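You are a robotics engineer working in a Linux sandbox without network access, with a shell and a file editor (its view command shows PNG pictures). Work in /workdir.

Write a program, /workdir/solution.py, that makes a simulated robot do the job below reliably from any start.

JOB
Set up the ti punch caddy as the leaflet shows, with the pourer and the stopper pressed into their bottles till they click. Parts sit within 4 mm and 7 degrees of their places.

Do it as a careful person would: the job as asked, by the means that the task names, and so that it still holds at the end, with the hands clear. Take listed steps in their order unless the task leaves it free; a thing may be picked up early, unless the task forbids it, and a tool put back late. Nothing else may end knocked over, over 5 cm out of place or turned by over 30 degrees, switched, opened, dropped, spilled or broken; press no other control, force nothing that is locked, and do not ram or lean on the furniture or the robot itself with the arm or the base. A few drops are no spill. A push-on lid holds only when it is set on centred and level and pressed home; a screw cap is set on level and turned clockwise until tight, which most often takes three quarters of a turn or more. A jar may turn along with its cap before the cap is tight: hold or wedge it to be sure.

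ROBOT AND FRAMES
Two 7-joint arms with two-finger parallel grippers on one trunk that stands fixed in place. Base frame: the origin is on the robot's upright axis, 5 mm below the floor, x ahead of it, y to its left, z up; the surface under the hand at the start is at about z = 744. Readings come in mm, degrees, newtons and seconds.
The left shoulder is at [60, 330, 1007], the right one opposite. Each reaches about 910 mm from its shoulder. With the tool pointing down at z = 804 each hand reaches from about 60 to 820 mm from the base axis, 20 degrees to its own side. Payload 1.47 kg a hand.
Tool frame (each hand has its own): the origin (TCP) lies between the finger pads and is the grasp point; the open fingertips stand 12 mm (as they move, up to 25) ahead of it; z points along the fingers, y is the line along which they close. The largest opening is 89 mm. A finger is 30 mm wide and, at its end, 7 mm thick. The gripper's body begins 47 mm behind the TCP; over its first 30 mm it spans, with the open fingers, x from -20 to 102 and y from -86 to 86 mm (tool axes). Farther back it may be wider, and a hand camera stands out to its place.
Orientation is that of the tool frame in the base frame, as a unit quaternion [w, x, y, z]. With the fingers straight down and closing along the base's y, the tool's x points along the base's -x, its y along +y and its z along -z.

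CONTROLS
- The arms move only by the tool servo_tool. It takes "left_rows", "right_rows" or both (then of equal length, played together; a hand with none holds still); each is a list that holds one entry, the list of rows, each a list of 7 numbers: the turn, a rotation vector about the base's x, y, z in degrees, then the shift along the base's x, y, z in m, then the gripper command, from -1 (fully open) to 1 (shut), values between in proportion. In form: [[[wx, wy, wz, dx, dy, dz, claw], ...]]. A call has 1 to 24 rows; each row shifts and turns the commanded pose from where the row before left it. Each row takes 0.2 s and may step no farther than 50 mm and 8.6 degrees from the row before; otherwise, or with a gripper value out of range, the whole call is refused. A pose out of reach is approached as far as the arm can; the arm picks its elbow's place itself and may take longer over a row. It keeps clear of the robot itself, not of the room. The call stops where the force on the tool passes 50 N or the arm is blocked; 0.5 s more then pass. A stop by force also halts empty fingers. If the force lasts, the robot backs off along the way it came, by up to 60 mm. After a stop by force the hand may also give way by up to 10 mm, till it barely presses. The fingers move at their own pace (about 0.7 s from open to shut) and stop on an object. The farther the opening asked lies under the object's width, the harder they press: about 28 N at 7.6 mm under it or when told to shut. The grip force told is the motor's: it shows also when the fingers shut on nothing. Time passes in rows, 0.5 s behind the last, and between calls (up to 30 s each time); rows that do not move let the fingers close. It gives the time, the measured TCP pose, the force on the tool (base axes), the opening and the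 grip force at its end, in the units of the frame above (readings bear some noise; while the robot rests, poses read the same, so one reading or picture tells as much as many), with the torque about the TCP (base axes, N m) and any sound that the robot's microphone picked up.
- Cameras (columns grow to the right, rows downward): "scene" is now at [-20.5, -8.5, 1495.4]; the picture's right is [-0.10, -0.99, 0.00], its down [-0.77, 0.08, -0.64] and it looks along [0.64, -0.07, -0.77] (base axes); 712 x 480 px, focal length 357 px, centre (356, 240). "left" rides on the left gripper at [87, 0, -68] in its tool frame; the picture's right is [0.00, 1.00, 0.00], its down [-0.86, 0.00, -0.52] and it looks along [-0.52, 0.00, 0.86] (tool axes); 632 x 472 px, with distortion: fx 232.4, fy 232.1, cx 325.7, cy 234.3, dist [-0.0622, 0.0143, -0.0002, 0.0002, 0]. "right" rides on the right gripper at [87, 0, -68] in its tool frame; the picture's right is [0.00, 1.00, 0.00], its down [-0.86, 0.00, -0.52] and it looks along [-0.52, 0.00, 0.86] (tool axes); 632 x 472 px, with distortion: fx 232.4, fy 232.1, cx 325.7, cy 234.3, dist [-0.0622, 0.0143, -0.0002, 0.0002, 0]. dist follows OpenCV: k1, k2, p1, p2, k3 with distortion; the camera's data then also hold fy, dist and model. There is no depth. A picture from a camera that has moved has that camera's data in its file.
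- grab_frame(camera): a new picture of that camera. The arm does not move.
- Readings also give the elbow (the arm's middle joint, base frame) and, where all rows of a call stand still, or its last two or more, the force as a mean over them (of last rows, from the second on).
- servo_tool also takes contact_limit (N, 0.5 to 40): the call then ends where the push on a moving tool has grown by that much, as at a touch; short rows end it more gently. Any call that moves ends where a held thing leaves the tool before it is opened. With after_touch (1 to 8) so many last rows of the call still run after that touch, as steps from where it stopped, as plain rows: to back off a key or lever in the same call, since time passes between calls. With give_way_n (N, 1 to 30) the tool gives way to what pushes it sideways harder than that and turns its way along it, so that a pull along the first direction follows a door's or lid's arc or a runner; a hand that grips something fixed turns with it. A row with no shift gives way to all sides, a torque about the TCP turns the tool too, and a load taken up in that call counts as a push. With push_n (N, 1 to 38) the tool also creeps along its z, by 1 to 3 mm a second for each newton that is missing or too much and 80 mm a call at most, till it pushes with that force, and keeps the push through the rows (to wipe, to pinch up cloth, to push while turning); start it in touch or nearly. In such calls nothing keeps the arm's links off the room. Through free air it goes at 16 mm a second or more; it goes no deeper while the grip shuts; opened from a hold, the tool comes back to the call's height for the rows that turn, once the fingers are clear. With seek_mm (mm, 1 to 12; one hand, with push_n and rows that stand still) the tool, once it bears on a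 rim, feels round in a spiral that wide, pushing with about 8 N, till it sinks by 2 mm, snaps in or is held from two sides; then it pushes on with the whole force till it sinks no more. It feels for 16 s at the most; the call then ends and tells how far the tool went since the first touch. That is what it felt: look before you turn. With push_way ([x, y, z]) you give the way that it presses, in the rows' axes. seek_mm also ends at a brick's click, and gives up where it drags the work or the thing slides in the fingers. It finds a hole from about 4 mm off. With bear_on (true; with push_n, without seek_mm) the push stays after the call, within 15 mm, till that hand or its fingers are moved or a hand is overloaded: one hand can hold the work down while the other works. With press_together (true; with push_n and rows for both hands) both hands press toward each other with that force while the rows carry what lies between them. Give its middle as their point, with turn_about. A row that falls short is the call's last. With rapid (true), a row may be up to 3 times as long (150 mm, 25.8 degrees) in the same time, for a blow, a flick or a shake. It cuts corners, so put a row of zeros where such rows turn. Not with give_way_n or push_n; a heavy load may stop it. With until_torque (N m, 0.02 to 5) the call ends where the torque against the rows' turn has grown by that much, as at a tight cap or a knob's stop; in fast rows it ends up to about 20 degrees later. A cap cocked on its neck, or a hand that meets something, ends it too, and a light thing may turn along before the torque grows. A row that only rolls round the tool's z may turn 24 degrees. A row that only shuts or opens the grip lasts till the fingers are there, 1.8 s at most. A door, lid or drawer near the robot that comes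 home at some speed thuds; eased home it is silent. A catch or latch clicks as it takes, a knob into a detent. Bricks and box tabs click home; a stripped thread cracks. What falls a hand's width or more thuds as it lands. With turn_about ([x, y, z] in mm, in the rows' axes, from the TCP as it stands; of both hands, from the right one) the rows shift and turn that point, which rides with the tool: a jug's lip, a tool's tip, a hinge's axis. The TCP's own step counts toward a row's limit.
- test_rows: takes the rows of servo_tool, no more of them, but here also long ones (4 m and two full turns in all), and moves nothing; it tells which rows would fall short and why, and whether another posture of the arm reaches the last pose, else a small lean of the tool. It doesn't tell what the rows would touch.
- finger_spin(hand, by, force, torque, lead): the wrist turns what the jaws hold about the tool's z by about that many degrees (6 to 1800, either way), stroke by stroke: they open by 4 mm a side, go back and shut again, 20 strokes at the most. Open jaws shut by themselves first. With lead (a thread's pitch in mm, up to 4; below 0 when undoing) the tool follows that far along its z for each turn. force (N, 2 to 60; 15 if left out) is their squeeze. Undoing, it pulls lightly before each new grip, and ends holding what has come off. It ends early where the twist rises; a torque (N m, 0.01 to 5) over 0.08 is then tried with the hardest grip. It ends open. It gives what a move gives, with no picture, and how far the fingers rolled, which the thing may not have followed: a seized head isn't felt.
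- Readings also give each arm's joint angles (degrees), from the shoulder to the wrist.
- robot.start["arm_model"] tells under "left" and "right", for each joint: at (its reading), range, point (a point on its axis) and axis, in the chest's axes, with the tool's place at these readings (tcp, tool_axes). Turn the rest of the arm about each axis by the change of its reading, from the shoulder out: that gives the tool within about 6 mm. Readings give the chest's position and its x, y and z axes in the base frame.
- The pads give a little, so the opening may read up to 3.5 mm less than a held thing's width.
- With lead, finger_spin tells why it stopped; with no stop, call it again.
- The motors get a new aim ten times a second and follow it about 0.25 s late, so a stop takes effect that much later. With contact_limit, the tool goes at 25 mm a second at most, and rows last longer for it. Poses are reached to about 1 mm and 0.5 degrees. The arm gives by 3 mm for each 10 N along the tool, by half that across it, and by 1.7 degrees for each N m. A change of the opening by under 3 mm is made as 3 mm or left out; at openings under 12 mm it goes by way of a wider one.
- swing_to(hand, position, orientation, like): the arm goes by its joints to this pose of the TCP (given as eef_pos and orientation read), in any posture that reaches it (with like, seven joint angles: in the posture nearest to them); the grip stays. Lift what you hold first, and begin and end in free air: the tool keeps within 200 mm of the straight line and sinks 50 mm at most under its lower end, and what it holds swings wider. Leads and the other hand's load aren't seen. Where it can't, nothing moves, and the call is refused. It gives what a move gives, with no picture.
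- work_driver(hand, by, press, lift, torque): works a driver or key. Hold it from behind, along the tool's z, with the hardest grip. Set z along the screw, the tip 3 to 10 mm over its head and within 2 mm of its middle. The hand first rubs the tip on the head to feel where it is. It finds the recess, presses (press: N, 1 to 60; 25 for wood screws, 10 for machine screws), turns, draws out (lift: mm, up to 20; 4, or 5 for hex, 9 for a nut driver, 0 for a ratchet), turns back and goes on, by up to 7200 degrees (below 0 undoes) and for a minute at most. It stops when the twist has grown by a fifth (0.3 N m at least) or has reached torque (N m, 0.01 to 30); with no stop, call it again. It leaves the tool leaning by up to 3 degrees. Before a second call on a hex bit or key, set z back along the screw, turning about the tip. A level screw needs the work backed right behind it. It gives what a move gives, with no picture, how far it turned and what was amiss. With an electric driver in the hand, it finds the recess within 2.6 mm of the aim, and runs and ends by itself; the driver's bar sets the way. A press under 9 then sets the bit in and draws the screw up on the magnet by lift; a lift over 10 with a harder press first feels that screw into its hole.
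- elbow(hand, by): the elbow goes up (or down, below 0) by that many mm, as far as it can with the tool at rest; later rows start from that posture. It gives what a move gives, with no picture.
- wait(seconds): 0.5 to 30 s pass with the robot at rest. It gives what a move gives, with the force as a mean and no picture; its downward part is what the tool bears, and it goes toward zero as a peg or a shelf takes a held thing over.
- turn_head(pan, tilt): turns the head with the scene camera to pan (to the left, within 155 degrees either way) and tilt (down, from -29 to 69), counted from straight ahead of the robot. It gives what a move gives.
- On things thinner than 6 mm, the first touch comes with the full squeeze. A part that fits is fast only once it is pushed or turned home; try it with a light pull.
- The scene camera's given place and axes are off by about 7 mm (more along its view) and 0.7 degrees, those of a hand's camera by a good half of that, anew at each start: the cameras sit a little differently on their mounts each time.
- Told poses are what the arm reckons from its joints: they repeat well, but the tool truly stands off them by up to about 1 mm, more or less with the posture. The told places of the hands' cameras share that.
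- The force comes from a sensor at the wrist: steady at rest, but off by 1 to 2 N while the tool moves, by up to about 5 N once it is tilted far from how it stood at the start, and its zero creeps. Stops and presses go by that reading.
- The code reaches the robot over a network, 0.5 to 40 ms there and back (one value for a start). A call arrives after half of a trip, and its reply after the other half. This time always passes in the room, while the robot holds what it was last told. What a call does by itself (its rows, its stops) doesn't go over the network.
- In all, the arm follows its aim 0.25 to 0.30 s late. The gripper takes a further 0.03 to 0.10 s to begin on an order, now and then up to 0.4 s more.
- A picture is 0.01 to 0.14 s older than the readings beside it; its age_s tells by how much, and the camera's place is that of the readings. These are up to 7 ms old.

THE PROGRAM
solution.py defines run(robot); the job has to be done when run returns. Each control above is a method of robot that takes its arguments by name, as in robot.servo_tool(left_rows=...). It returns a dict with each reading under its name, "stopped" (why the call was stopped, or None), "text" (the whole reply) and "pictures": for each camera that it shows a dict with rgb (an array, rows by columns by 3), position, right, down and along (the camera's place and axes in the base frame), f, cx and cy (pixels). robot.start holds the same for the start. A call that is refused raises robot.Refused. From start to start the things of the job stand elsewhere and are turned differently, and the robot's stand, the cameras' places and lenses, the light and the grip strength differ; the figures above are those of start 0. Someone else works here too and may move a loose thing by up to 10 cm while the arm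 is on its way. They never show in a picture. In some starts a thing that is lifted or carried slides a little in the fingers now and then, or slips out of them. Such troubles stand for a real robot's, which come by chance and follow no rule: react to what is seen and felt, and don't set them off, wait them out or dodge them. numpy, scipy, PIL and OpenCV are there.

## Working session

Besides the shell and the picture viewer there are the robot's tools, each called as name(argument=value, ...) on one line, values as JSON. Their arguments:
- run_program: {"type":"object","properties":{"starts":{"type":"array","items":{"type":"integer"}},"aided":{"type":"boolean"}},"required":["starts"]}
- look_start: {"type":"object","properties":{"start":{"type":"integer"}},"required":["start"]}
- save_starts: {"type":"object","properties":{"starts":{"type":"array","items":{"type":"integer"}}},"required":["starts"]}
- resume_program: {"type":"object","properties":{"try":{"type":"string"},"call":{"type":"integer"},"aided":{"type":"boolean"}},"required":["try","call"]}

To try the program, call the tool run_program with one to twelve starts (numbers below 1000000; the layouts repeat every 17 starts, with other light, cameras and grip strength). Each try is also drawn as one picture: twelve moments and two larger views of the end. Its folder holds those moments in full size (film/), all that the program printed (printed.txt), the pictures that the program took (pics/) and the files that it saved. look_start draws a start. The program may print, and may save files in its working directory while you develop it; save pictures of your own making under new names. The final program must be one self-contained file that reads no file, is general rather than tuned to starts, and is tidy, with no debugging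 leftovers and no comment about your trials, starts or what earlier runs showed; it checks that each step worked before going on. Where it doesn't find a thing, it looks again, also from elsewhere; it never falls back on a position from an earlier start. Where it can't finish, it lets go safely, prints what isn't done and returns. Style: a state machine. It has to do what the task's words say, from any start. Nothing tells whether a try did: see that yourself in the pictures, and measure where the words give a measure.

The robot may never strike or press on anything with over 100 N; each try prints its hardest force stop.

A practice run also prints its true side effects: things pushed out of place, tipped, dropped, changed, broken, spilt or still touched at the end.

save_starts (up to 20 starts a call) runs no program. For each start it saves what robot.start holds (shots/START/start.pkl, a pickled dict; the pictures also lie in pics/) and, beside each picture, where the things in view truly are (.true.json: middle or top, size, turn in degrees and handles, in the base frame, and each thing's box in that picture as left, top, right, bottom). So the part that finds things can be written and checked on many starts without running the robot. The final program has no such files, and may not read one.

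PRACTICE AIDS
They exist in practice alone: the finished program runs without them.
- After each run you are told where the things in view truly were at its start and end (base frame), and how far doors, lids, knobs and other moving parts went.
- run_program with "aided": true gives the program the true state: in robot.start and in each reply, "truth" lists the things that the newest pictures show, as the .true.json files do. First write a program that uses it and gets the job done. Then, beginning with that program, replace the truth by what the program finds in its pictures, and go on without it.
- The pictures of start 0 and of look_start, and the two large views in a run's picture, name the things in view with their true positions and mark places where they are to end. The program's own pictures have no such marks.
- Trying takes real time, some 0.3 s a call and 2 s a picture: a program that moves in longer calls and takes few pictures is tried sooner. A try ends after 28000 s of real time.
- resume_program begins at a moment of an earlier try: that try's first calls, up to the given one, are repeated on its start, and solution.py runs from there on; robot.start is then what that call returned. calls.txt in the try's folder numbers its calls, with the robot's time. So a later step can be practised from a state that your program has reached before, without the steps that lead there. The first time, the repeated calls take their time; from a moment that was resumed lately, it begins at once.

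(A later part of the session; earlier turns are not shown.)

```bash
cd /workdir && cat src/60_plan.py
```

```text
# ---------------------------------------------------------------- planning

HIGH = 1110         # the height from which the hands look over the table
PARK = (420, 380, 0, 35)
STANDOFF = 55       # the hand comes and goes this far along its fingers
HOVER = 27          # a carried part starts and ends this far above what it rests in
SAG = 18            # by which it may slide down in the fingers on its way
PLAY = 8            # by which the jaws should open wider than what they take
LEEWAY = 3          # how much of its margins a hand may give up where a part cannot be had otherwise
ROLLS = (-18, 18, -26, 26, -34, 34)         # by which the jaws may lean around a lying part, if they must
LINK_SOLIDS = {2: np.array([cylinder(55, (-200, 0)), box((0, 105), (-80, 80), (-55, 55))]),
               4: np.array([cylinder(48, (-340, -120)), box((-45, 45), (-75, 75), (-120, 45))]),
               5: np.array([box((-116, 44), (-50, 50), (-53, 72))])}
HAND_MARGINS = np.array([1.8] * 4 + [5] * 9)


def lowest(frame, solids):
    """How far down each solid, fixed in the frame, reaches."""
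    up = np.abs(frame[2, :3])
    return apply(frame, solids[:, :3])[:, 2] - solids[:, 3:6] @ up + solids[:, 6] * (up[0] + up[1] - np.hypot(*up[:2]))


def clearance(frame, solids, cloud, table):
    """How far each solid stays from the cloud and the table (up to 45 mm)."""
    centre, half = solids[:, :3], solids[:, 3:6]
    local = (cloud - frame[:3, 3]) @ frame[:3, :3]
    near = ((local > (centre - half).min(0) - 45) & (local < (centre + half).max(0) + 45)).all(1)
    return np.minimum(gap(solids, local[near]).min(0, initial=45), lowest(frame, solids) - table)


def backed(T, distance=STANDOFF):
    return T @ shift(z=-distance)


def spun(pose, angle):
    """The pose turned about the upright through its origin."""
    return nudged(pose, np.r_[0, 0, 0, 0, 0, angle])


def righting(part, pose, target):
    """Poses that turn a part about the middle of its seat, till it stands like the target."""
    way, pivot = difference(pose, target) * (0, 0, 0, 1, 1, 1), shift(z=part.depth / 2)
    return [nudged(pose @ pivot, step) @ inv(pivot)
            for step in line(0 * way, way, 3 + int(np.linalg.norm(way) / 5))]


@dataclass
class Transfer:
    """One way to take a part and set it down elsewhere."""
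    cost: float
    name: str
    grasp: np.ndarray               # the tool's pose in the part's frame
    width: float
    roll: float = 0                 # by which the part is rolled on its way, to be laid down with level jaws
    arm: "Arm" = None
    source: np.ndarray = None
    target: np.ndarray = None
    sequels: tuple = ()             # transfers that could take the part on from a resting place
    posture: np.ndarray = None      # from which the hand goes in

    @property
    def blind(self):
        """Whether it takes a bottle by the belly, where the camera is too near to measure it."""
        return bool(PARTS[self.name].belly) and self.width == PARTS[self.name].belly[0]


class Space:
    """The free room around the things, for one arm."""

    def __init__(self, scene, arm, without=(), leeway=0):
        self.arm, self.kin, self.table, self.leeway = arm, arm.kinematics, scene.table, leeway
        self.cloud = np.vstack([thing.cloud for thing in scene.others(*without)] + [arm.other.parked_cloud])

    def hand_room(self, T, width):
        return (clearance(T, gripper(width), self.cloud, self.table + self.leeway) - HAND_MARGINS).min() + self.leeway

    def opening(self, T, width):
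        """How wide the jaws may open around a part."""
        return width + next((play for play, room in ((2 * PLAY, 0.5), (1.5 * PLAY, 0.5), (PLAY, -1))
                             if self.hand_room(shift(z=2) @ T, width + play) > room), PLAY - LEEWAY)

    def arm_room(self, q):
        F = self.kin.frames(q)
        links = [clearance(F[k], solids, self.cloud, self.table - 8).min() for k, solids in LINK_SOLIDS.items()]
        return min(min(links) - 12, F[4, 0, 3] - 150)

    def room(self, q, width, load=None):
        """The room left at a posture; load is the carried shape and its pose in the tool frame."""
        T = self.kin.tool(q)
        rooms = [self.hand_room(T, width), self.arm_room(q)]
        for sag in (0, SAG) if load else ():
            pose = shift(z=-sag) @ T @ load[1]
            rooms.append(clearance(pose, load[0].solids, self.cloud, self.table - sag).min())
        return min(rooms)

    def sampled(self, awkward):
        """The indices of a few of the least awkward postures; with leeway, of some others after them."""
        order = np.argsort(awkward)
        return np.r_[order[:40:8], order[40::1 + len(order) // 8]] if self.leeway else order[:40:8]

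    def posture(self, poses, near=None):
        """A free posture at the first pose from which the tool can go on through the others."""
        Q, awkward = self.kin.postures(poses[min(1, len(poses) - 1)])
        if near is not None:
            awkward = awkward + np.abs(Q - near).max(1) / 100
        for q in Q[self.sampled(awkward)]:
            chain = [q]
            for T in poses:
                q = self.kin.settle(q, T)
                if q is None or np.abs(q - chain[-1]).max() > 45 or self.arm_room(q) < 0:
                    break
                chain.append(q)
            else:
                return chain[1]
        return None

    def passable(self, a, b, width, load, need, most_lean):
        """Whether a swing by the joints from a to b is short, straight and free enough."""
        if np.abs(b - a).max() > 100:
            return False
        ends = self.kin.tool(np.array([a, b]))[:, :3, 3]
        count = 3 + int(np.linalg.norm(ends[1] - ends[0]) / 15 + np.abs(b - a).max() / 6)
        Q = line(a, b, count)
        T, straight = self.kin.tool(Q), line(*ends, count)
        stray, sag = (140, 45) if ends[:, 2].min() > HIGH - 30 else (60, 25)
        if np.abs(T[:, :3, 3] - straight).max() > stray or T[:, 2, 3].min() < ends[:, 2].min() - sag:
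            return False
        if load and lean(T @ load[1]).max() > most_lean:
            return False
        return all(self.room(q, width, load) >= need(p) for q, p in zip(Q, T[:, :3, 3]))

    def route(self, start, goal, width, load=None, margin=None):
        """Postures to swing through from start to goal, as low as keeps the margin; or None."""
        ends = self.kin.tool(np.array([start, goal]))
        rooms = np.array([self.room(q, width, load) for q in (start, goal)])
        most_lean = lean(ends @ load[1]).max() + 10 if load else 180
        margin = margin or (16 if load else 30)
        if rooms[1] < -3:
            return None

        def need(position):
            away = np.linalg.norm(ends[:, :3, 3] - position, axis=1)
            return min(margin, (rooms - 3 + 0.15 * np.maximum(away - 40, 0)).min())

        low, high = np.sort(ends[:, 2, 3])
        heights = [low] + [high + rise for rise in (0, 40, 90, 150, 220, 300, 380)]
        for height, pull in itertools.product(heights, (0, 0.6, 1.3)):
            legs = [self.rise(q, height, pull) for q in (start, goal)]
            middle = None not in legs and self.cross(legs[0][-1], legs[1][-1], load, most_lean < 25)
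            if not middle:
                continue
            stops, path = legs[0][1:] + middle + legs[1][-2::-1], [start]
            while stops:
                reach = next((k for k in reversed(range(len(stops)))
                              if self.passable(path[-1], stops[k], width, load, need, most_lean)), None)
                if reach is None:
                    break
                path, stops = path + [stops[reach]], stops[reach + 1:]
            else:
                return path[1:]
        return None

    def way_to(self, goal, load=None):
        """The roomiest route from where the arm is, or None; an empty hand may go by way of where it parks."""
        arm = self.arm
        for margin, stops in itertools.product((None, 9, 2), [[goal]] if load else [[goal], [arm.parked, goal]]):
            legs = [self.route(a, b, arm.width, load, margin) for a, b in zip((arm.joints, *stops), stops)]
            if all(legs):
                return sum(legs, [])
        return None

    def visitable(self, posture, width):
        """Whether the arm has a way from where it parks to the posture, and back."""
        return all(self.route(*ends, width, margin=10) for ends in itertools.permutations((self.arm.parked, posture)))

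    def rise(self, q, height, pull):
        """Postures that take the tool up to a height, drawing it toward the shoulder by `pull`."""
        T, chain = self.kin.tool(q), [q]
        way = UP + pull * unit((self.kin.shoulder - T[:3, 3]) * (1, 1, 0))
        climb = max(height - T[2, 3], 0)
        for distance in np.linspace(0, climb, int(climb / 80 + 1.95))[1:]:
            chain.append(self.kin.settle(chain[-1], shift(*way * distance) @ T))
            if chain[-1] is None:
                return None
        return chain

    def cross(self, a, b, load, upright):
        """Postures from a to b that keep the TCP on a straight line, and a load upright if asked."""
        ends, chain = self.kin.tool(np.array([a, b]))[:, :3, 3], []
        count = 3 + int(np.abs(b - a).max() / 30)
        for q, position in list(zip(line(a, b, count), line(*ends, count)))[1:-1]:
            T = self.kin.tool(q)
            axis = (T @ load[1])[:3, 2] if upright else UP
            tilt = unit(np.cross(axis, UP)) * np.degrees(np.arccos(np.clip(axis[2], -1, 1)))
            fixed = self.kin.settle(q, nudged(T, np.r_[position - T[:3, 3], tilt]))
            chain.append(q if fixed is None else fixed)
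        return chain + [b]


class Planner:
    """Finds the next transfer that brings a part to its seat, or nearer to it."""

    def __init__(self, scene, arms, name, spurned=(), without=(), leeway=0):
        self.scene, self.name, self.part, self.spurned = scene, name, PARTS[name], spurned
        self.pose, self.kind = scene.things[name].pose, KINDS[name]
        self.spaces = {arm: Space(scene, arm, [name, *without], leeway) for arm in arms}
        self.known = {}

    def holds(self, pose):
        """Each way to hold the part as it rests at that pose."""
        local = pose[0, :3] if abs(pose[2, 2]) > 0.8 else -pose[2, :3]
        spins = turn("z", heading(local) + np.arange(0, 360, 15))
        part, seated = self.part, self.scene.seated(self.name, pose)
        width, holds = part.belly if part.belly and lean(pose) > 20 else (part.width, part.holds)
        for tilt, height, from_tip, from_side in part.twists if part.twists and seated else holds:
            for side in (1, -1) if tilt else (1,):
                grasps = (spins @ shift(z=height) @ pointing(0, side * tilt)
                          @ shift(side * (15 - from_side), 0, from_tip - fingertip(width)))
                for grasp, (_, roll, rise) in zip(grasps, (pose @ grasps)[:, 2, :3]):
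                    if rise < 0.1 and abs(roll) < 0.3 and self.fits(grasp, width):
                        yield Transfer(1.5 * (1 + rise) + 10 * abs(roll), self.name, grasp, width)

    def pinches(self, rolls):
        """Each way to pinch a part that lies, with these rolls, or that stands on its head."""
        pads = (8, 0), (6, 8), (6, -8), (3.5, 0), (4, 11.5), (4, -11.5), (2.5, 12.5), (1.5, 0)
        on_head = lean(self.pose) > 150
        for (height, width, skew), flip, tilt, (from_tip, aside) in itertools.product(
                self.part.pinches * int(lean(self.pose) > 30), (0, 180), (*range(-30, 46, 15), 54, 58, 62), pads):
            for azimuth in {heading(self.pose[:, 0 if on_head else 2]) + flip + side * skew for side in (1, -1)}:
                grasp = (inv(self.pose) @ shift(*apply(self.pose, height * UP)) @ pointing(azimuth, tilt)
                         @ shift(aside, 0, from_tip - fingertip(width)))
                if not (on_head and skew) and self.fits(grasp, width):
                    for roll in range(0, 360, 15) if on_head else rolls:
                        cost = 3 - from_tip / 4 + (abs(aside) + abs(roll) * (not on_head)) / 12 + bool(skew % 90)
                        yield Transfer(cost, self.name, turn("z", roll) @ grasp, width, roll)

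    def fits(self, grasp, width):
        return (clearance(grasp, gripper(width + PLAY), self.kind.shape.cloud, -FAR) > HAND_MARGINS).all()

    def access(self, arm, T, width):
        """The cost of having that hand at T; infinite where it cannot be."""
        key = arm, width, (T[:3] * (40, 40, 40, 1) + 0.37).astype(int).tobytes()
            space, self.known[key] = self.spaces[arm], np.inf
            near = np.linalg.norm(backed(T, 247)[:3, 3] - arm.kinematics.shoulder) < 730
            if near and space.hand_room(T, width + PLAY) > 0:
                cramped = max(8 - space.hand_room(shift(z=8) @ T, width + 2 * PLAY), 0) / 4
                Q, awkward = arm.kinematics.postures(T)
                free = (awkward[k] for k in space.sampled(awkward) if space.arm_room(Q[k]) > 0)
                self.known[key] = next(free, np.inf) + cramped

    def takes(self, pose, grips):
        """The grips that a hand can get on the part at that pose, cheapest first."""
        return cheapest(replace(t, arm=arm, source=pose, cost=t.cost + self.access(arm, pose @ t.grasp, t.width))
                        for t, arm in itertools.product(grips, self.spaces))

    def first_takes(self, grips):
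        takes = self.takes(self.pose, grips)
        for take, T in itertools.product(takes, self.spurned):
            take.cost += 2 * (np.abs(difference(T, self.pose @ take.grasp)).max() < 12)
        return cheapest(takes)

    def transfers(self, takes, targets):
        """Each take with each target, given with the cost of what is left to do from there."""
        pairs = ((t, target @ turn("z", -t.roll), rest) for t in takes for target, rest in targets)
        return cheapest(replace(t, target=target, cost=t.cost + rest + self.access(t.arm, target @ t.grasp, t.width))
                        for t, target, rest in pairs)

    def layings(self):
        """Ways to move the part on the table, the surest first: takes, and the places that suit them.

        It is set down the way it usually rests. Failing that, one that stands on its head is let
        go aslant, so that it topples into that rest, and one that has fallen stays fallen.
        """
        usual = max(self.kind.rests_like(self.kind.rests[0]), key=lambda rest: dot(rest[2, :3], self.pose[2, :3]))
        rests = [usual]
        if lean(self.kind.rests_like(self.pose)[0]) > 110:
            rests += [turn("y", angle) @ usual for angle in self.part.slants]
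        elif self.kind.seen(self.pose) is self.kind.fallen:
            rests.append(self.kind.rests[-1])
        nips = [Transfer(8, self.name, grasp, width) for grasp, width in self.part.nips]
        for rolls, rest in itertools.product(((0,), ROLLS), map(self.kind.resting, rests)):
            takes = self.first_takes(
                t for t in (*self.holds(self.pose), *self.pinches(rolls), *nips)
                if (lowest(rest @ turn("z", -t.roll) @ t.grasp, gripper(t.width + PLAY)) > HAND_MARGINS).all())
            if takes:
                yield takes, self.resting_places(rest)

    def resting_places(self, rest):
        """Poses on bare stretches of the table where the part can wait for another grip."""
        spots = grid(((400, 760), (-400, 400)), 20)
        room = np.minimum(self.scene.room(spots, self.name), self.scene.inset(spots) - 30)
        room -= np.linalg.norm(apply(rest, self.kind.shape.cloud)[:, :2], axis=1).max()
        merit = np.minimum(room, 70) - 0.12 * np.linalg.norm(spots - (520, 0), axis=1)
        places = []
        while len(places) < 8 * 24 and (room > 15).any():
            spot = spots[np.where(room > 15, merit, -np.inf).argmax()]
            room[np.linalg.norm(spots - spot, axis=1) < 130] = 0
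            places += list(shift(*spot, self.scene.table) @ turn("z", np.arange(0, 360, 15)) @ rest)
        return places

    def detours(self, takes, stops, goals):
        """Transfers to those of the stops from which a second transfer reaches a goal."""
        holds, found = list(self.holds(stops[0])) if stops else [], []
        seconds = [self.transfers(self.takes(stop, holds)[:60], goals) for stop in stops]
        for sequels in sorted(filter(None, seconds), key=lambda ranked: ranked[0].cost):
            rest = sequels[0].cost + 3
            if len(found) < 40 or takes[0].cost + rest < found[0].cost:
                openers = self.transfers(takes[:60], [(sequels[0].source, rest)])[:3]
                found = cheapest(found + [replace(t, sequels=sequels[:20:5]) for t in openers])
        return found

    def proven(self, transfer):
        """Whether the arm has a way through the whole transfer."""
        space, grasp, width = self.spaces[transfer.arm], transfer.grasp, transfer.width
        take, leave = transfer.source @ grasp, transfer.target @ grasp
        if any(space.hand_room(backed(T, d), width + PLAY) < 0 for T in (take, leave) for d in (18, 36, STANDOFF)):
            return False
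        if self.scene.seated(self.name):
            turning = [pose @ grasp for pose in righting(self.part, self.pose, transfer.target)]
            transfer.posture = space.posture([backed(take), *turning, backed(leave)])
            return (transfer.posture is not None and all(space.hand_room(T, width + 5) > 0 for T in turning)
                    and space.visitable(transfer.posture, width + 2 * PLAY))
        lifted, above = (self.scene.hover(self.name, pose) @ grasp for pose in (transfer.source, transfer.target))
        transfer.posture = space.posture([backed(take), take, lifted])
        start = None if transfer.posture is None else space.kin.settle(transfer.posture, lifted)
        goal, load = space.posture([above, leave, backed(leave)], start), (self.kind.shape, inv(grasp))
        return (all(q is not None and space.room(q, width) > 0 for q in (start, goal))
                and space.room(start, width, load) > -3
                and space.route(start, goal, width, load) is not None
                and space.visitable(transfer.posture, width + 2 * PLAY)
                and (not transfer.sequels or any(map(self.proven, transfer.sequels))))

    def first_proven(self, ranked):
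        return next(filter(self.proven, ranked[:15] + ranked[15::1 + len(ranked) // 25]), None)

    def toward_seat(self):
        seat, period = self.scene.seat(self.name), self.part.period or 15
        seated = self.scene.seated(self.name)
        worst = max(abs(self.scene.misturn(self.name)) - 20, 0) if seated else 180
        offs = {angle: abs(wrap(angle, period)) for angle in range(0, 360, 18 if period % 15 else 15)}
        goals = [(spun(seat, angle), off and 2 + off / 30) for angle, off in offs.items() if off <= worst]
        direct = self.transfers(self.first_takes(self.holds(self.pose)), goals)
        best = self.first_proven([t for t in direct if t.cost < 9 or seated])
        if best or seated:
            return best
        return first(self.first_proven(cheapest(direct + self.detours(takes, places, goals)))
                     for takes, places in self.layings()) or self.first_proven(direct)

    def aside(self):
        """A transfer that takes the part out of another's way."""
        for takes, places in self.layings():
            far = [(T, 0) for T in places if np.linalg.norm((T - self.pose)[:2, 3]) > 120]
            if transfer := self.first_proven(self.transfers(takes[:30], far)):
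                return transfer
        return None


def first(results):
    return next(filter(None, results), None)


def cheapest(transfers):
    return sorted((t for t in transfers if np.isfinite(t.cost)), key=lambda t: t.cost)


def next_transfer(scene, arms, name, spurned):
    """The next transfer for the part; where it is hemmed in, one for the loose part in its way."""
    transfer = Planner(scene, arms, name, spurned).toward_seat()
    for other in PARTS:
        apart = np.linalg.norm(scene.things[other].cloud.mean(0) - scene.things[name].cloud.mean(0))
        if transfer is None and 0 < apart < 300 and not scene.seated(other):
            if Planner(scene, arms, name, without=[other]).toward_seat():
                transfer = Planner(scene, arms, other, spurned).aside()
    return transfer or Planner(scene, arms, name, spurned, leeway=LEEWAY).toward_seat()


def fetching(scene, arms, spurned):
    """A transfer that brings forward a part which would be cut off by those that are set before it."""
    future = copy(scene)
    for before, name in itertools.pairwise(PARTS):
        future.things = {**future.things, before: Thing(KINDS[before], future.seat(before))}
        if not scene.seated(name) and not Planner(future, arms, name).toward_seat():
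            transfer = Planner(scene, arms, name, spurned).aside()
            if transfer:
                return transfer
    return None


def viewpoint(scene, arms, busy, name, views):
    """An arm and a posture from which a seated part shows from a new side."""
    pose, options = scene.things[name].pose, []
    height, distance, elevation, bearings, _ = SIGHTS[name]
    middle = apply(pose, height * UP)
    for bearing, (scale, steeper), arm, swerve, tilt in itertools.product(
            AROUND, ((1, 0), (1.5, 0), (1.8, 18)), arms, range(-75, 76, 25), range(0, 81, 20)):
        way = apply(turn("z", heading(pose[:, 0]) + bearing) @ turn("y", -elevation - steeper), (1, 0, 0))
        eye = middle + scale * distance * way
        T = pointing(heading(eye - arm.kinematics.shoulder) + swerve, tilt)
        camera = T @ scene.cameras[arm.hand].mount
        T[:3, 3] = eye - camera[:3, 3]
        x, y, z = -way @ camera[:3, :3]
        if abs(x) < 0.7 * z and -0.5 * z < y < 0.05 * z:
            Q, awkward = arm.kinematics.postures(T)
            known = max(dot(way, unit(view.pose[:3, 3] - middle)) for view in views)
            cost = ((awkward + np.abs(Q - arm.joints).max(1) / 60).min(initial=np.inf) + 2 * (arm is not busy)
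                    + 200 * max(known - 0.75, 0) ** 2 + np.abs(wrap(np.subtract(bearings, bearing))).min() / 8
                    + 10 * scale)
            options.append((cost, arm, T, eye))
    spaces = {arm: Space(scene, arm) for arm in arms}
    screens = {arm: cKDTree(Space(scene, arm, [name, PARTS[name].base]).cloud) for arm in arms}
    for _, arm, T, eye in sorted(options, key=lambda option: option[0]):
        space = spaces[arm]
        if (screens[arm].query(line(middle, eye, 20))[0].min() > 18
                and min(space.hand_room(T, width) for width in (0, arm.width)) > 14):
            posture = space.posture([T], arm.joints)
            if posture is not None and space.visitable(posture, arm.width):
                return arm, posture
    raise Trouble(f"no camera gets a view of the {name}")


def pressing(scene, arms, name):
    """How to press a plug with the fingertips: arm, posture, the tool's pose at the touch, opening."""
    part, pose, options = PARTS[name], scene.things[name].pose, []
    cloud = KINDS[name].shape.cloud
    spout = apply(pose, cloud[cloud[:, 2] > part.cap + 3])
    opening = 12 if len(spout) else 0
    for arm, azimuth, tilt in itertools.product(arms, range(0, 360, 15), (0, 15, 30, 45, 60, 75)):
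        T = (shift(*apply(pose, part.cap * UP)) @ pointing(heading(pose[:, 0]) + azimuth, tilt)
             @ shift(12 * bool(tilt), 0, -fingertip(opening)))
        if all(clearance(backed(T, d), gripper(opening), spout, -FAR).min() > 1.5 for d in (0, 15, 30)):
            lever = np.linalg.norm((T[:3, 3] - arm.kinematics.shoulder)[:2])
            options.append((arm.kinematics.postures(T)[1].min(initial=np.inf) + tilt / 15 + lever / 25, arm, T))
    for _, arm, T in sorted(options, key=lambda option: option[0]):
        space = Space(scene, arm, [name, part.base])
        if all(space.hand_room(backed(T, d), opening) > 4 for d in (0, 30, 60)):
            posture = space.posture([backed(T, 60), T])
            if posture is not None and Space(scene, arm).visitable(posture, opening):
                return arm, posture, T, opening
    raise Trouble(f"no hand can press the {name}")
```

```bash
cd /workdir && cat src/70_arm.py src/80_job.py
```

```text
# -------------------------------------------------------------------- arms

OPEN = 89.0


class Trouble(Exception):
    """A step did not work."""


class Arm:
    """One arm with its hand and camera, and its latest readings."""

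    def __init__(self, robot, hand, scene):
        self.robot, self.hand, self.scene = robot, hand, scene
        self.side = 1 if hand == "left" else -1
        self.kinematics = Kinematics(robot.start["arm_model"][hand], robot.start["chest position"])
        self.reply = robot.start
        self.aim, self.opening = self.pose, OPEN        # as last commanded
        self.other = None

    def reading(self, name):
        return np.array(self.reply[f"{self.hand}_{name}"], float)

    @property
    def pose(self):
        T = shift(*self.reading("eef_pos"))
        T[:3, :3] = Rotation.from_quat(np.roll(self.reading("orientation"), -1)).as_matrix()
        return T

    @property
    def joints(self):
        return self.reading("joint angles")

    @property
    def width(self):
        return float(self.reading("gripper_width"))

    @property
    def gripping(self):
        return self.width > 1.5 and self.reading("gripper_force") > 2

    @cached_property
    def parked(self):
        """The posture in which the arm waits while the other one works."""
        return self.lookout(*PARK)

    @cached_property
    def parked_cloud(self):
        F = self.kinematics.frames(self.parked)
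        return np.vstack([apply(F[k], grid(zip(s[:3] - s[3:6], s[:3] + s[3:6]), 45))
                          for k, solids in {**LINK_SOLIDS, 7: gripper(OPEN)}.items() for s in solids])

    def rest(self, seconds):
        self.reply = self.robot.wait(seconds=seconds)

    def look(self):
        self.rest(0.5)
        picture = self.robot.grab_frame(camera=self.hand)["pictures"][self.hand]
        return View(picture, self.scene.cameras[self.hand], self.reading("eef_pos"), self.width)

    def rows(self, steps):
        claw = 1 - 2 * self.opening / OPEN
        rows = [[*map(float, s[3:]), *(float(d) / 1000 for d in s[:3]), claw] for s in steps]
        return {f"{self.hand}_rows": [rows]}

    def reaches(self, poses):
        steps = [difference(a, b) for a, b in zip((self.aim, *poses), poses)]
        return "every row is in reach" in self.robot.test_rows(**self.rows(steps))["text"]

    def step(self, steps, **options):
        """Plays steps of shift and turn; false if something stopped them."""
        for k in range(0, len(steps), 24):
            self.reply = self.robot.servo_tool(**self.rows(steps[k:k + 24]), **options)
            if self.reply["stopped"]:
                self.aim = self.pose
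                return False
        self.aim = reduce(nudged, steps, self.aim)
        return True

    def move(self, *poses, pace=15, **options):
        """Goes straight through the poses, by `pace` mm a row."""
        steps = []
        for a, b in zip((self.aim, *poses), poses):
            way = difference(a, b)
            count = 1 + int(max(np.linalg.norm(way[:3]) / pace, np.linalg.norm(way[3:]) / 6))
            steps += [way / count] * count
        return self.step(steps, **options)

    def jaws(self, opening):
        opening = float(np.clip(opening, 0, OPEN))
        if opening != self.opening:
            self.opening = opening
            self.step(np.zeros((2, 6)))

    def grip(self, width, gently):
        """Shuts the jaws on a thing of that width, or closes them in steps till they just press."""
        for opening in np.arange(width - 5, width - 12, -3) if gently else (0,):
            self.jaws(opening)
            if self.reading("gripper_force") > 5:
                break

    def push_till_click(self):
        """Pushes straight down, ever harder, while keeping the tool from straying; true at a click."""
        rest, spot, force = self.reading("ft_force"), self.pose[:3, 3], np.zeros(3)
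        while force[2] < MOST_PUSH - 2 and self.pose[2, 3] > spot[2] - 14:
            lag = (self.aim - self.pose)[:3, 3]
            way = 0.3 * force + 0.7 * (spot - self.pose[:3, 3])
            way[2] = -np.clip((MOST_PUSH - force[2]) / 3, 1, 4)
            if lag[2] < -MOST_LAG:
                way = lag * min(MOST_PUSH / max(force[2], 1) - 1, 1)
            free = self.step([np.r_[way, 0, 0, 0]])
            if any(sound in str(self.reply.get("heard")) for sound in ("snap", "click")):
                return True
            if not free:
                break
            force = self.reading("ft_force") - rest
        return False

    def swing(self, posture):
        """Goes to a posture by the joints; false where that is refused."""
        T = self.kinematics.tool(posture)
        quaternion = np.roll(Rotation.from_matrix(T[:3, :3]).as_quat(), 1)
        try:
            self.reply = self.robot.swing_to(hand=self.hand, position=T[:3, 3].tolist(),
                                             orientation=quaternion.tolist(), like=posture.tolist())
        except self.robot.Refused:
            return False
        self.aim = self.pose
        return True

    def assume(self, posture):
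        """Goes to a posture; by rows where the wrist is to bend up, as a swing may flip it there."""
        count = 2 + int(np.abs(posture - self.joints).max() / 10)
        way = self.kinematics.tool(line(self.joints, posture, min(count, 24))[1:])
        if (posture[5] < 5 and self.reaches(way)) or not self.swing(posture):
            if self.move(*way, pace=25) and self.astray(posture, 12):
                self.swing(posture)
        if self.reply["stopped"] or np.abs(difference(self.pose, way[-1])).max() > 6:
            self.aim = self.pose
            raise Trouble(f"the {self.hand} arm did not arrive ({self.reply['stopped']})")

    def travel(self, posture, opening=None, held=None):
        """Goes to a posture by a free route, with that opening or with the named part in the hand."""
        space = Space(self.scene, self, [held])
        if opening is not None:
            if min(space.hand_room(self.pose, w) for w in np.linspace(self.width, opening, 4)[1:].round()) < 0:
                self.park()
            self.jaws(opening)
        load = held and (KINDS[held].shape, inv(self.pose) @ self.scene.things[held].pose)
        for tries_left in (2, 1, 0):
            stops = space.way_to(posture, load)
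            if not stops:
                raise Trouble(f"the {self.hand} arm has no free way")
            for stop in stops:
                self.assume(stop)
                if held:
                    self.scene.things[held].pose = self.pose @ load[1]
                if tries_left and self.astray(stop) and not np.allclose(stop, posture):
                    break
            else:
                return

    def astray(self, posture, limit=120):
        """Whether a link of the arm stands far from where the posture has it."""
        return np.ptp(self.kinematics.frames([posture, self.joints])[..., :3, 3], axis=0).max() > limit

    def lookout(self, x, y, azimuth, tilt):
        """The posture for a pose high over the table; y and azimuth count toward the arm's own side."""
        Q, awkward = self.kinematics.postures(shift(x, self.side * y, HIGH) @ pointing(self.side * azimuth, tilt))
        return Q[awkward.argmin()]

    def park(self):
        if np.abs(difference(self.pose, self.kinematics.tool(self.parked))).max() > 6 or self.astray(self.parked):
            self.travel(self.parked)


# ----------------------------------------------------------------- the job

LOOKOUTS = ([(660, 430, 10, 40), (730, 130, -17, 45), (470, 120, -28, 35), (430, 330, 50, 35)],
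            [(560, 520, 20, 30), (760, 280, 0, 50), (620, 40, -25, 35), (380, 200, -15, 15)],
            [(640, 330, 60, 40), (560, 200, -55, 30), (340, 450, 35, 25)])
MOST_TROUBLES = 16
TOUCHES = (3, 4)    # N; a touch counts when it is felt twice
MOST_PUSH = 44      # N
MOST_LAG = 27       # mm by which a pressing tool may stay behind its aim and not count as blocked


def probing_pattern():
    """Offsets at which to feel for a seat: a little across the pads (x), and farther along them (y)."""
    spots = [(1.8 * i, 2.1 * (j + i % 2 / 2), 0) for i in range(-2, 3) for j in range(-5, 6)]
    return sorted((s for s in spots if np.hypot(2.6 * s[0], s[1]) < 11), key=lambda s: np.hypot(1.5 * s[0], s[1]))


class State(Enum):
    RISE = auto()
    SURVEY = auto()
    CHOOSE = auto()
    PLAN = auto()
    REACH = auto()
    GRASP = auto()
    ADJUST = auto()
    LIFT = auto()
    CARRY = auto()
    LAY = auto()
    INSERT = auto()
    RELEASE = auto()
    INSPECT = auto()
    PRESS = auto()
    RECOVER = auto()
    FINISH = auto()
    DONE = auto()


class Job:
    """The state machine. Each state is the method of its name, and returns the next state."""

    def __init__(self, robot):
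        self.robot, self.scene, self.state = robot, Scene(), State.RISE
        self.arms = [Arm(robot, hand, self.scene) for hand in HANDS]
        self.arms[0].other, self.arms[1].other = self.arms[::-1]
        self.arm, self.name, self.transfer = self.arms[0], None, None
        self.way_back = None            # the posture over the spot from which the held part came
        self.calibrated = False
        self.first_views = {}           # by arm and lookout
        self.placed, self.pressed = {}, {}      # by part, any doubt that is left about that step
        self.spurned = []               # tool poses at which a grasp has led to trouble
        self.missed = np.zeros(3)       # where a part last failed to show before the hand
        self.visits, self.failures = Counter(), Counter()

    def run(self):
        while self.state is not State.DONE and self.failures.total() < MOST_TROUBLES + 4:
            self.visits[self.state, self.name] += 1
            try:
                self.state = getattr(self, self.state.name.lower())()
            except (Trouble, self.robot.Refused) as trouble:
                print(f"{self.state.name.lower()}: {trouble}")
                self.failures[self.state, self.name] += 1
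                self.state = State.RECOVER
        lacking = [f"the {name} {self.shortfall(name)}" for name in PARTS if self.shortfall(name)]
        print(f"Not done: {'; '.join(lacking)}." if lacking else "The caddy is set up.")

    def shortfall(self, name):
        """What is undone or in doubt about a part, if anything."""
        if not self.scene.seated(name):
            return "is not in its seat"
        if PARTS[name].cap and name not in self.pressed:
            return "is not pressed home"
        return self.placed.get(name, "is not checked in its seat") or self.pressed.get(name)

    @property
    def undone(self):
        return [name for name, part in PARTS.items()
                if name not in self.placed or (part.cap and name not in self.pressed)]

    @property
    def failed(self):
        """How often the present state has gone wrong for the present part."""
        return self.failures[self.state, self.name]

    @property
    def thing(self):
        return self.scene.things[self.transfer.name]

    def use(self, arm):
        arm.other.park()
        self.arm = arm

    def accept(self, done, doubt=None):
        """Ticks off the present part among those placed or those pressed."""
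        done[self.name] = doubt
        return State.CHOOSE

    def rise(self):
        """Takes both hands up and out to the sides, the outer one first."""
        for arm in sorted(self.arms, key=lambda arm: -arm.side * arm.pose[1, 3]):
            high = shift(z=HIGH - arm.pose[2, 3]) @ arm.pose
            arm.move(high, shift(y=arm.side * PARK[1] - high[1, 3]) @ high, pace=35)
        for arm in self.arms:
            arm.assume(arm.parked)
        return State.SURVEY

    def survey(self):
        """Looks over the table, from more places if something is missing."""
        scene, views = self.scene, []
        for lookouts, merit in zip(LOOKOUTS, MERITS):
            for arm in (self.arm, self.arm.other):
                self.use(arm)
                for lookout in (*lookouts, PARK):
                    arm.travel(arm.lookout(*lookout))
                    arm.jaws(OPEN)
                    views.append(arm.look())
                    views[-1].earlier = self.first_views.get((arm, lookout))
                    self.first_views.setdefault((arm, lookout), views[-1])
            self.calibrated = self.calibrated or scene.orient(views)
            missing = [name for name in KINDS if not (self.calibrated and scene.account_for(name, views, merit))]
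            for name in PARTS:
                if name in missing or not scene.seated(name):
                    self.placed.pop(name, None)
                if not scene.seated(name):
                    self.pressed.pop(name, None)
            lost = [name for name in missing if not scene.seated(name)]
            if not lost:
                return State.CHOOSE
        print(f"Not found: {', '.join(lost)}.")
        return State.FINISH

    def choose(self):
        """Turns to the leaflet's next step; after the last, has everything looked over once more."""
        if not self.undone:
            reviewed, self.name = self.name is None or self.visits[State.SURVEY, None] > 1, None
            return State.FINISH if reviewed else State.SURVEY
        self.name = self.undone[0]
        if self.name in self.placed:
            return State.PRESS
        return State.INSPECT if self.scene.seated(self.name) else State.PLAN

    def plan(self):
        """Finds the next transfer; while the caddy is empty, first those of parts that it would cut off."""
        name, seated, transfer = self.name, self.scene.seated(self.name), None
        if self.visits[State.PLAN, name] <= (40 if seated else 25) and self.visits[State.ADJUST, name] <= 6:
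            if not (self.placed or seated) and self.visits[State.LAY, name] < 4:
                transfer = fetching(self.scene, self.arms, self.spurned)
            transfer = transfer or next_transfer(self.scene, self.arms, name, self.spurned)
        if transfer:
            self.transfer = transfer
            return State.REACH
        if seated:
            return self.accept(self.placed, "may be turned or lean in its seat")
        if self.failed < 2:
            raise Trouble(f"no way found to set the {name}")
        return State.FINISH

    def reach(self):
        """Brings the hand before the part and sees whether that is still there; in doubt, a survey decides."""
        transfer, planned = self.transfer, self.thing.pose
        self.use(transfer.arm)
        self.arm.travel(transfer.posture, transfer.width + 2 * PLAY)
        view = self.arm.look()
        self.scene.watch(view, transfer.name)
        there = (self.scene.evidence(transfer.name, planned, [view]) > 0.45 if transfer.blind
                 else self.scene.locate(transfer.name, [view]))
        if not there and np.linalg.norm(planned[:3, 3] - self.missed) > 8:
            self.missed = planned[:3, 3]
            raise Trouble(f"the {transfer.name} does not show where it was")
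        change = difference(planned @ transfer.grasp, self.thing.pose @ transfer.grasp)
        return State.GRASP if np.abs(change).max() < 8 else State.PLAN

    def grasp(self):
        """Goes in, closes the jaws, and checks by their width that they have the part."""
        arm, transfer = self.arm, self.transfer
        take, space = self.thing.pose @ transfer.grasp, Space(self.scene, arm, [transfer.name])
        arm.jaws(space.opening(take, transfer.width))
        if not (arm.move(backed(take, 35)) and arm.move(take, pace=4, contact_limit=4)):
            arm.move(backed(take))
            raise Trouble(f"the fingers met something on the way to the {transfer.name}")
        arm.grip(transfer.width, PARTS[transfer.name].soft)
        if not arm.gripping or abs(arm.width - transfer.width) > min(3 + transfer.width / 6, 9):
            self.let_go()
            raise Trouble(f"the fingers missed the {transfer.name}")
        if self.scene.seated(transfer.name):
            return State.ADJUST
        along_pads = difference(np.eye(4), inv(arm.pose) @ take) * (1, 0, 1, 0, 1, 0)
        self.thing.pose = arm.pose @ nudged(np.eye(4), along_pads) @ inv(transfer.grasp)
        return State.LIFT

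    def check_grip(self):
        if not self.arm.gripping:
            raise Trouble(f"the {self.transfer.name} has left the grip")

    def bring(self, *poses, **options):
        """Moves the held part straight through the poses; false if something stopped it."""
        grasp = inv(self.thing.pose) @ self.arm.pose
        arrived = self.arm.move(*(pose @ grasp for pose in poses), **options)
        self.thing.pose = self.arm.pose @ inv(grasp)
        self.check_grip()
        return arrived

    def look_in_hand(self):
        """Measures how the part lies in the fingers; if that keeps failing, the grip's readings must do."""
        name, view = self.transfer.name, self.arm.look()
        self.check_grip()
        if not (self.transfer.blind or self.scene.track_held(name, view) or self.failed > 1):
            raise Trouble(f"the {name} has shifted in the grip")
        self.scene.watch(view, name)
        return view

    def let_go(self):
        arm = self.arm
        space = Space(self.scene, arm, [self.transfer.name])
        arm.jaws(space.opening(arm.pose, max(self.transfer.width, arm.width)))
        arm.move(backed(arm.pose, 15), pace=8)
        arm.move(backed(arm.pose, STANDOFF - 15))
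        self.way_back = None

    def adjust(self):
        """Turns and straightens a seated part where it stands."""
        poses = righting(PARTS[self.name], self.thing.pose, self.transfer.target)
        self.bring(*(shift(z=1.5) @ pose for pose in poses), poses[-1])
        return State.RELEASE

    def lift(self):
        """Raises the part clear of what it rests on, and sees that it came along."""
        if not self.bring(self.scene.hover(self.transfer.name, self.thing.pose), pace=8):
            raise Trouble(f"the {self.transfer.name} does not come free")
        self.way_back = self.arm.joints
        self.look_in_hand()
        return State.CARRY

    def carry(self):
        """Takes the part over its target; turned from it, if it has rolled too far in the fingers."""
        arm, name, transfer = self.arm, self.transfer.name, self.transfer
        grasp, space = inv(self.thing.pose) @ arm.pose, Space(self.scene, arm, [name])
        if not self.scene.seated(name, transfer.target):
            roll = heading((transfer.grasp @ inv(grasp))[:, 0])
            transfer.target = transfer.target @ turn("z", roll)
        for angle in sorted(range(-45, 46, 5), key=abs):
            target = spun(transfer.target, angle)
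            way = [self.scene.hover(name, target) @ grasp, target @ grasp, backed(target @ grasp)]
            posture = space.posture(way, arm.joints)
            if (posture is not None and space.hand_room(way[0], transfer.width) > 0
                    and all(space.hand_room(T, transfer.width + PLAY) > -3 for T in way)
                    and space.way_to(posture, (KINDS[name].shape, inv(grasp)))):
                transfer.target = target
                arm.travel(posture, held=name)
                return State.INSERT if self.scene.seated(name, target) else State.LAY
        raise Trouble(f"the {name} cannot be set down with this grip")

    def lay(self):
        """Sets the part down on the table, to wait for another grip."""
        self.look_in_hand()
        self.bring(shift(z=6) @ self.transfer.target, pace=6)
        self.bring(shift(z=-2) @ self.transfer.target, pace=2.5, contact_limit=3)
        return State.RELEASE

    def insert(self):
        """Lines the part up over its seat and lowers it, feeling around till it goes in."""
        scene, name = self.scene, self.transfer.name
        part, view = PARTS[name], self.look_in_hand()
        if scene.in_sight(part.base, view) > 0.05:
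            if not (scene.track(part.base, [view], UNMOVED, least=0.35) or scene.locate(part.base, [view])):
                raise Trouble(f"the {part.base} is no longer there")
        moved = (scene.seat(name) - self.transfer.target)[:3, 3]
        target = self.transfer.target = shift(*moved) @ self.transfer.target
        if np.linalg.norm(moved) > 8:
            return State.CARRY
        for x, y, _ in apply(turn("z", heading(self.arm.pose[:, 1])), probing_pattern()):
            above, home = (shift(x, y, z) @ target for z in (part.depth + 6, 2.5 if part.cap else -2.5))
            self.bring(above, pace=6)
            for limit in TOUCHES:
                self.bring(home, pace=2.5, contact_limit=limit)
                if self.thing.pose[2, 3] - target[2, 3] < part.entered:
                    return State.RELEASE
            self.bring(above, pace=6)
        raise Trouble(f"the {name} does not go in")

    def release(self):
        """Opens the jaws and backs away; a part on the table is seen to have stayed there."""
        name = self.transfer.name
        self.let_go()
        self.scene.settle(name, self.scene.seated(name, self.transfer.target))
        if self.scene.seated(name):
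            return State.INSPECT
        if not self.scene.locate(name, [self.arm.look()]):
            raise Trouble(f"the {name} did not stay where it was laid")
        return State.PLAN

    def inspect(self):
        """Measures a seated part from several sides."""
        name, scene = self.name, self.scene
        if self.failed > 1:
            return self.accept(self.placed, "could not be measured in its seat")
        views = [self.arm.look()]
        while len(views) <= SIGHTS[name][-1] or not scene.measure(name, views):
            if len(views) > 4:
                raise Trouble(f"the {name} does not show in its seat")
            arm, posture = viewpoint(scene, self.arms, self.arm, name, views)
            self.use(arm)
            arm.travel(posture)
            views.append(arm.look())
        if not scene.seated(name) or abs(scene.misturn(name)) > GOOD_TURN or scene.leans(name):
            return State.PLAN
        return self.accept(self.placed)

    def press(self):
        """Presses a plug down with the fingertips till it clicks."""
        name, scene = self.name, self.scene
        if self.failed > 2:
            return self.accept(self.pressed, "was not heard to click")
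        arm, posture, touch, opening = pressing(scene, self.arms, name)
        self.use(arm)
        arm.travel(posture, opening)
        before = scene.things[name].pose
        scene.track(name, [arm.look()], UNMOVED)
        touch = shift(*(scene.things[name].pose - before)[:3, 3]) @ touch
        arm.move(backed(touch, 50), shift(z=4) @ touch, pace=5, contact_limit=6)
        if arm.push_till_click():
            self.accept(self.pressed)
        arm.move(shift(z=6) @ touch, pace=8)
        arm.move(backed(touch, 60))
        if name not in self.pressed:
            raise Trouble(f"the {name} did not click")
        if not scene.track(name, [arm.look()], UNMOVED, least=0.3):
            raise Trouble(f"the {name} has given way to the side")
        return State.CHOOSE

    def recover(self):
        """After a step that went wrong, sets down what the hand holds, if possible where it was."""
        arm, way_back, self.way_back = self.arm, self.way_back, None
        for name in (self.name, "pourer"):      # a survey would not show that these have turned
            self.placed.pop(name, None)
        if self.transfer:
            self.spurned.append(self.transfer.source @ self.transfer.grasp)
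        arm.rest(2)                             # jaws that have lost a part may still be closing
        if arm.gripping:
            if way_back is not None and arm.astray(way_back, 5):
                arm.travel(way_back, held=self.transfer.name)
            for limit in TOUCHES:
                arm.move(shift(z=self.scene.table - arm.pose[2, 3]) @ arm.pose, pace=3, contact_limit=limit)
            self.let_go()
        elif self.transfer and arm.opening < self.transfer.width:
            self.scene.drop(self.transfer.name)
            clear = shift(z=50) @ arm.pose
            if not arm.move(clear):             # the report of a slip may end the first move
                arm.move(clear)
        return State.SURVEY if self.failures.total() < MOST_TROUBLES else State.FINISH

    def finish(self):
        self.arm.park()
        return State.DONE


def run(robot):
    Job(robot).run()
```

```bash
cd /workdir && cat dev/r.py dev/sub.py dev/hook.py dev/drop2.py dev/why.py; cat L; ls runs | tail -30
```

```text
from data import *
from PIL import Image
class Run:
    def __init__(s,tag):
        s.d=sorted(glob.glob(f'/workdir/runs/*{tag}' if '_' in tag else f'/workdir/runs/*_start{tag}'))[-1]
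        s.V,s.F,s.M,s.table,s.outline,s.final,s.replies=pickle.load(open(s.d+'/log.pkl','rb'))
        s.files=[f for f in sorted(glob.glob(s.d+'/pics/*.png'),key=lambda f:int(f.split('/')[-1].split('_')[0])) if '/000_' not in f and 'scene' not in f]
        s.C={h:Camera() for h in HANDS}
        for h in HANDS: s.C[h].mount=s.M[h]
    @lru_cache(48)
    def view(s,i):
        h,p,pos,w,truth,n=s.V[i]; p=dict(p,rgb=np.array(Image.open(s.files[i]).convert('RGB')))
        v=View(p,s.C[h],pos,w); v.truth=truth; v.index=i
        same=[j for j in range(10) if s.V[j][0]==h and np.linalg.norm(np.subtract(s.V[j][2],pos))<5]
        if i>=10 and same: v.earlier=s.view(same[0])
        return v
    def scene(s,k=None):
        S=Scene(); S.cameras,S.table,S.outline=s.C,s.table,s.outline
        S.things={n:Thing(KINDS[n],p) for n,p in (s.final if k is None else s.F[k][6]).items()}
        return S
    def crops(s,k,size=260,last=3,pose=None):
        name,p0,vi,a,kw,res,_=s.F[k]; S=s.scene(k); out=[]; P=res[0] if pose is None else pose
        for i in vi[-last:]:
            v=s.view(i); e=(KINDS[name].look or KINDS[name].shape).edges(apply(inv(P),v.pose[:3,3])); W=apply(P,e[:,:3])
            ok=v.sees(W,v.cover(S.others(name))); uv=v.project(W[ok] if ok.sum()>3 else W)
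            im=crop(v,uv,size,sc=min(5,size/(np.ptp(np.clip(v.project(W),0,632),axis=0).max()+30))); cv2.putText(im,f'{k} {name} v{i}',(3,14),0,.45,(255,255,255)); out.append(im)
        return out
if __name__=='__main__':
    ims=[]
    for a in sys.argv[1:]:
        tag,ks=a.split(':'); R=Run(tag)
        for k in ks.split(','): ims+=[R.view(int(k[1:])).image] if k[0]=='v' else R.crops(int(k))
    sheet(ims,min(len(ims),5 if ims[0].shape[0]<400 else 2))
def sub(f,a,b):
    import glob
    f=glob.glob(f'/workdir/src/{f}*')[0] if '/' not in f else f
    s=open(f).read(); assert s.count(a)==1,(f,a,s.count(a)); open(f,'w').write(s.replace(a,b))
# ---- dev hooks
import pickle as _pk, time as _tm, traceback as _tb
np.set_printoptions(precision=1,suppress=True,linewidth=200)
_NAMES={'rum':'small rum bottle','syrup':'small syrup bottle','pourer':'rum pourer','stopper':'syrup stopper','lime':'serving lime','glass':'small punch glass','stick':'forked swizzle stick','caddy':'punch caddy','block':'drying block','leaflet':'leaflet'}
_CEN={'caddy':19,'block':15,'leaflet':132,'rum':85,'syrup':62.5,'lime':12,'glass':35,'stick':97,'stopper':-.5,'pourer':(-1.1,0,21.7)}
_LOG=[];_VIEWS=[];_FITS=[];_ST={'n':0,'t':0,'truth':{}}
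_print=print
def _log(*a): _LOG.append(f"[{_ST['n']} {_ST['t']:.0f}s] "+' '.join(str(x) for x in a))
def print(*a): _log('PRINT',*a); _print(*a)
class _R:
    def __init__(s,r): s.r=r; s.start=r.start; s.Refused=r.Refused
    def __getattr__(s,k):
        def f(**a):
            _ST['n']+=1
            try: o=getattr(s.r,k)(**a)
            except s.Refused as e: _log('REFUSED',e,np.array(a.get('like')),np.array(a.get('position'))); raise
            _ST['t']=o.get('time',_ST['t'])
            if k=='grab_frame':
                _ST['truth']={t['name']:t for t in o.get('truth') or []}; _ST['pic']=o['pictures'][a['camera']]; return o
            if k=='test_rows': _log('   test',o['text'][:150].replace('\n',' ')); return o
            if k=='wait' and 'heard' not in o: return o
            h=a.get('hand') or ('left' if 'left_rows' in a else 'right')
            d=np.sum(a[h+'_rows'][0],0)[3:6]*1000 if k=='servo_tool' else np.abs(np.subtract(a['like'],o[h+'_joint angles'])).max().round() if k=='swing_to' else ''
            _log('   ',k[:5],h[0],d,{x:y for x,y in a.items() if x in('contact_limit','seek_mm')} or '','p',o[h+'_eef_pos'],'f',o[h+'_ft_force'],'w',o[h+'_gripper_width'],'g',round(o[h+'_gripper_force']),o['stopped'] or '',*(f'{x}={o[x]}' for x in o if x=='heard' or 'went' in x))
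            return o
        return f
def _wrap(c,n,post=None,pre=None):
    g=getattr(c,n)
    def f(s,*a,**k):
        if pre: pre(s,*a,**k)
        o=g(s,*a,**k)
        if post: post(s,o,*a,**k)
        return o
    setattr(c,n,f)
def _look(s,v):
    v.index=len(_VIEWS); v.truth=_ST['truth']; p=dict(_ST['pic']); p['rgb']=None
    _VIEWS.append((s.hand,p,s.reading('eef_pos'),s.width,v.truth,_ST['n']))
_wrap(Arm,'look',_look)
def _err(n,P,T):
    t=T.get(_NAMES[n]); c=_CEN[n]
    if not t: return ''
    return f"TRUE-err {apply(P,np.array(c) if np.ndim(c) else c*UP)-t['centre']} yaw {wrap(heading(P[:,0])-t['yaw']):.0f} tilt {lean(P):.0f}/{t['tilt']}"
def _ref(s,o,name,pose,views,*a,**k):
    _log('  fit',len(_FITS),name,[v.index for v in views][-3:],'d',difference(pose,o[0]),f'met {o[1]:.2f} ev {s.evidence(name,o[0],views):.2f}',_err(name,o[0],views[-1].truth))
    _FITS.append((name,pose,[v.index for v in views],a,k,o,{n:t.pose for n,t in s.things.items()}))
_wrap(Scene,'refine',_ref)
_wrap(Scene,'find',lambda s,o,n,*a,**k:_log('  find',n,o,k))
_wrap(Scene,'read_label',lambda s,o,n,v:KINDS[n].label and _log('  label',n,o,f'misturn {s.misturn(n):.1f}',_err(n,s.things[n].pose,v[-1].truth)))
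def _desc(T): return f'{heading(T[:3,2]+1e-3*T[:3,0]):.0f}/{(180-lean(T))*np.sign(T[2,0]+1e-3):.0f}'
for _s in State:
    if _s is not State.DONE: _wrap(Job,_s.name.lower(),pre=lambda s,_s=_s:_log(_s.name,s.name))
_wrap(Job,'plan',lambda s,o:s.transfer and _log('  plan',s.transfer.name,s.transfer.arm.hand,f'cost {s.transfer.cost:.1f} w {s.transfer.width}',_desc(s.thing.pose@s.transfer.grasp),'>',_desc(s.transfer.target@s.transfer.grasp),s.thing.pose[:3,3],s.transfer.target[:3,3]))
def run(robot):
    job=Job(_R(robot)); t0=_tm.process_time()
    try: job.run()
    except Exception: print(_tb.format_exc())
    print(f"time {_ST['t']:.0f} calls {_ST['n']} pics {len(_VIEWS)} cpu {_tm.process_time()-t0:.0f}")
    open('log.txt','w').write('\n'.join(_LOG)+'\n')
    _pk.dump((_VIEWS,_FITS,{h:c.mount for h,c in job.scene.cameras.items()},job.scene.table,job.scene.outline,{n:t.pose for n,t in job.scene.things.items()},[a.reply for a in job.arms]),open('log.pkl','wb'))
# practice scenario: open the jaws somewhere on the way, to exercise the recovery
_DROP=dict.fromkeys(PARTS,1)
_travel=Arm.travel
def _t(s,posture,opening=None,held=None):
    if held and _DROP.get(held):
        _DROP[held]-=1; rg=np.random.default_rng()
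        load=(KINDS[held].shape,inv(s.pose)@s.scene.things[held].pose)
        Q=[s.joints]+Space(s.scene,s,[held]).way_to(posture,load)
        d=np.cumsum([0]+[np.abs(b-a).max() for a,b in zip(Q,Q[1:])]); u=rg.uniform(0.02,1)*d[-1]
        for k in range(1,len(Q)):
            if d[k]<u: s.assume(Q[k])
            else: s.assume(Q[k-1]+(Q[k]-Q[k-1])*(u-d[k-1])/(d[k]-d[k-1])); break
        P=s.scene.things[held].pose=s.pose@load[1]; s.jaws(s.width+12); s.robot.wait(seconds=0.5)
        s.move(shift(z=30)@s.pose); s.jaws(0)
        raise Trouble(f'practice {held} {P[:3,3].round()} {lean(P):.0f}')
    return _travel(s,posture,opening,held)
Arm.travel=_t
MOST_TROUBLES=24
from p9 import *
from collections import Counter
def stage(P,t):
    sp=P.spaces[t.arm]; take=t.source@t.grasp; w=t.width
    if any(sp.hand_room(backed(take,d),w+PLAY)<0 for d in(18,36,STANDOFF)): return 'a'
    lifted=P.scene.hover(P.name,t.source)@t.grasp; q=sp.posture([backed(take),take,lifted])
    if q is None: return 'p'
    s=sp.kin.settle(q,lifted)
    if s is None or sp.room(s,w)<=0: return 'h'
    if sp.room(s,w,(P.kind.shape,inv(t.grasp)))<=-3: return 'l'
    return '.' if sp.visitable(q,w+2*PLAY) else 'v'
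def why(S,n,G=None):
    arms=arms_for(S); P=Planner(S,arms,n); print(n,P.pose[:3,3],S.table,'head',round(heading(P.pose[:,2])),'lean',lean(P.pose).round(),S.things['caddy'].pose[:3,3])
    G=G or [*P.holds(P.pose),*P.pinches((0,*ROLLS))]; C=Counter(); rows=[]
    for g,w in ((t.grasp,t.width) for t in G):
        T=P.pose@g
        for a in arms:
            sp=P.spaces[a]; d=np.linalg.norm(backed(T,247)[:3,3]-a.kinematics.shoulder)
            if d>730: C['far']+=1; continue
            Q,aw=a.kinematics.postures(T)
            if not len(Q): C['noik']+=1; continue
            h=clearance(T,gripper(w+PLAY),sp.cloud,sp.table)-HAND_MARGINS
            ar=max(sp.arm_room(Q[k]) for k in np.argsort(aw)[:40:8]); al=max(sp.arm_room(q) for q in Q[::1+len(Q)//12]) if h.min()>0 else -99
            rows.append((round(min(h.min(),ar),1),round(h.min(),1),h.argmin(),a.hand,round(d),round(ar),round(al),desc(T),round(np.degrees(np.arcsin(T[2,1]))),w,g[:3,3].round()))
    print(C,len(rows))
    for r in sorted(rows,key=lambda r:-r[0])[:2]: print('  ',*r)
    for rolls in ((0,),ROLLS):
        tk=P.first_takes([*P.holds(P.pose),*P.pinches(rolls)]); print('takes',len(tk),''.join(stage(P,t) for t in tk[:30]),''.join(stage(P,t) for t in tk[30::1+len(tk)//30]))
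if __name__=='__main__':
    from fall import fallen
    ims=[]
    for a in sys.argv[1:]:
        S,n=(base(a.split(':')[0]),a.split(':')[1]) if ':' in a else fallen(int(a)); print('==',a); why(S,n); ims.append(cv2.resize(draw(S,a+n),None,fx=1.3,fy=1.3))
    sheet(ims,4)
#!/bin/bash
# L start from-regex [lines]
f=$(ls -d runs/*_start$1 | tail -1)/log.txt
sed -n "/$2/,\$p" $f | sed -e 's/stopped in row [0-9]* ([a-z]* hand): the force on the tool changed by as much as was asked.*got/TOUCH/' -e 's/; the commanded pose is now the measured one//' -e 's/stopped in row [0-9]* ([a-z]* hand)://' -e "s/{'contact_limit': \(.*\)}/c\1/" -e 's/  */ /g' -e 's/,//g' -e 's/TRUE-err/E/' | head -${3:-60}
050_start6
050_start7
050_start8
051_start12
052_start13
052_start519
052_start533
052_start539
053_start542
053_start544
053_start545
053_start546
053_start547
053_start548
053_start549
053_start550
053_start551
053_start552
053_start553
054_start0
054_start3
054_start519
055_start0
055_start10
055_start11
055_start14
055_start15
055_start16
055_start4
055_start9
```

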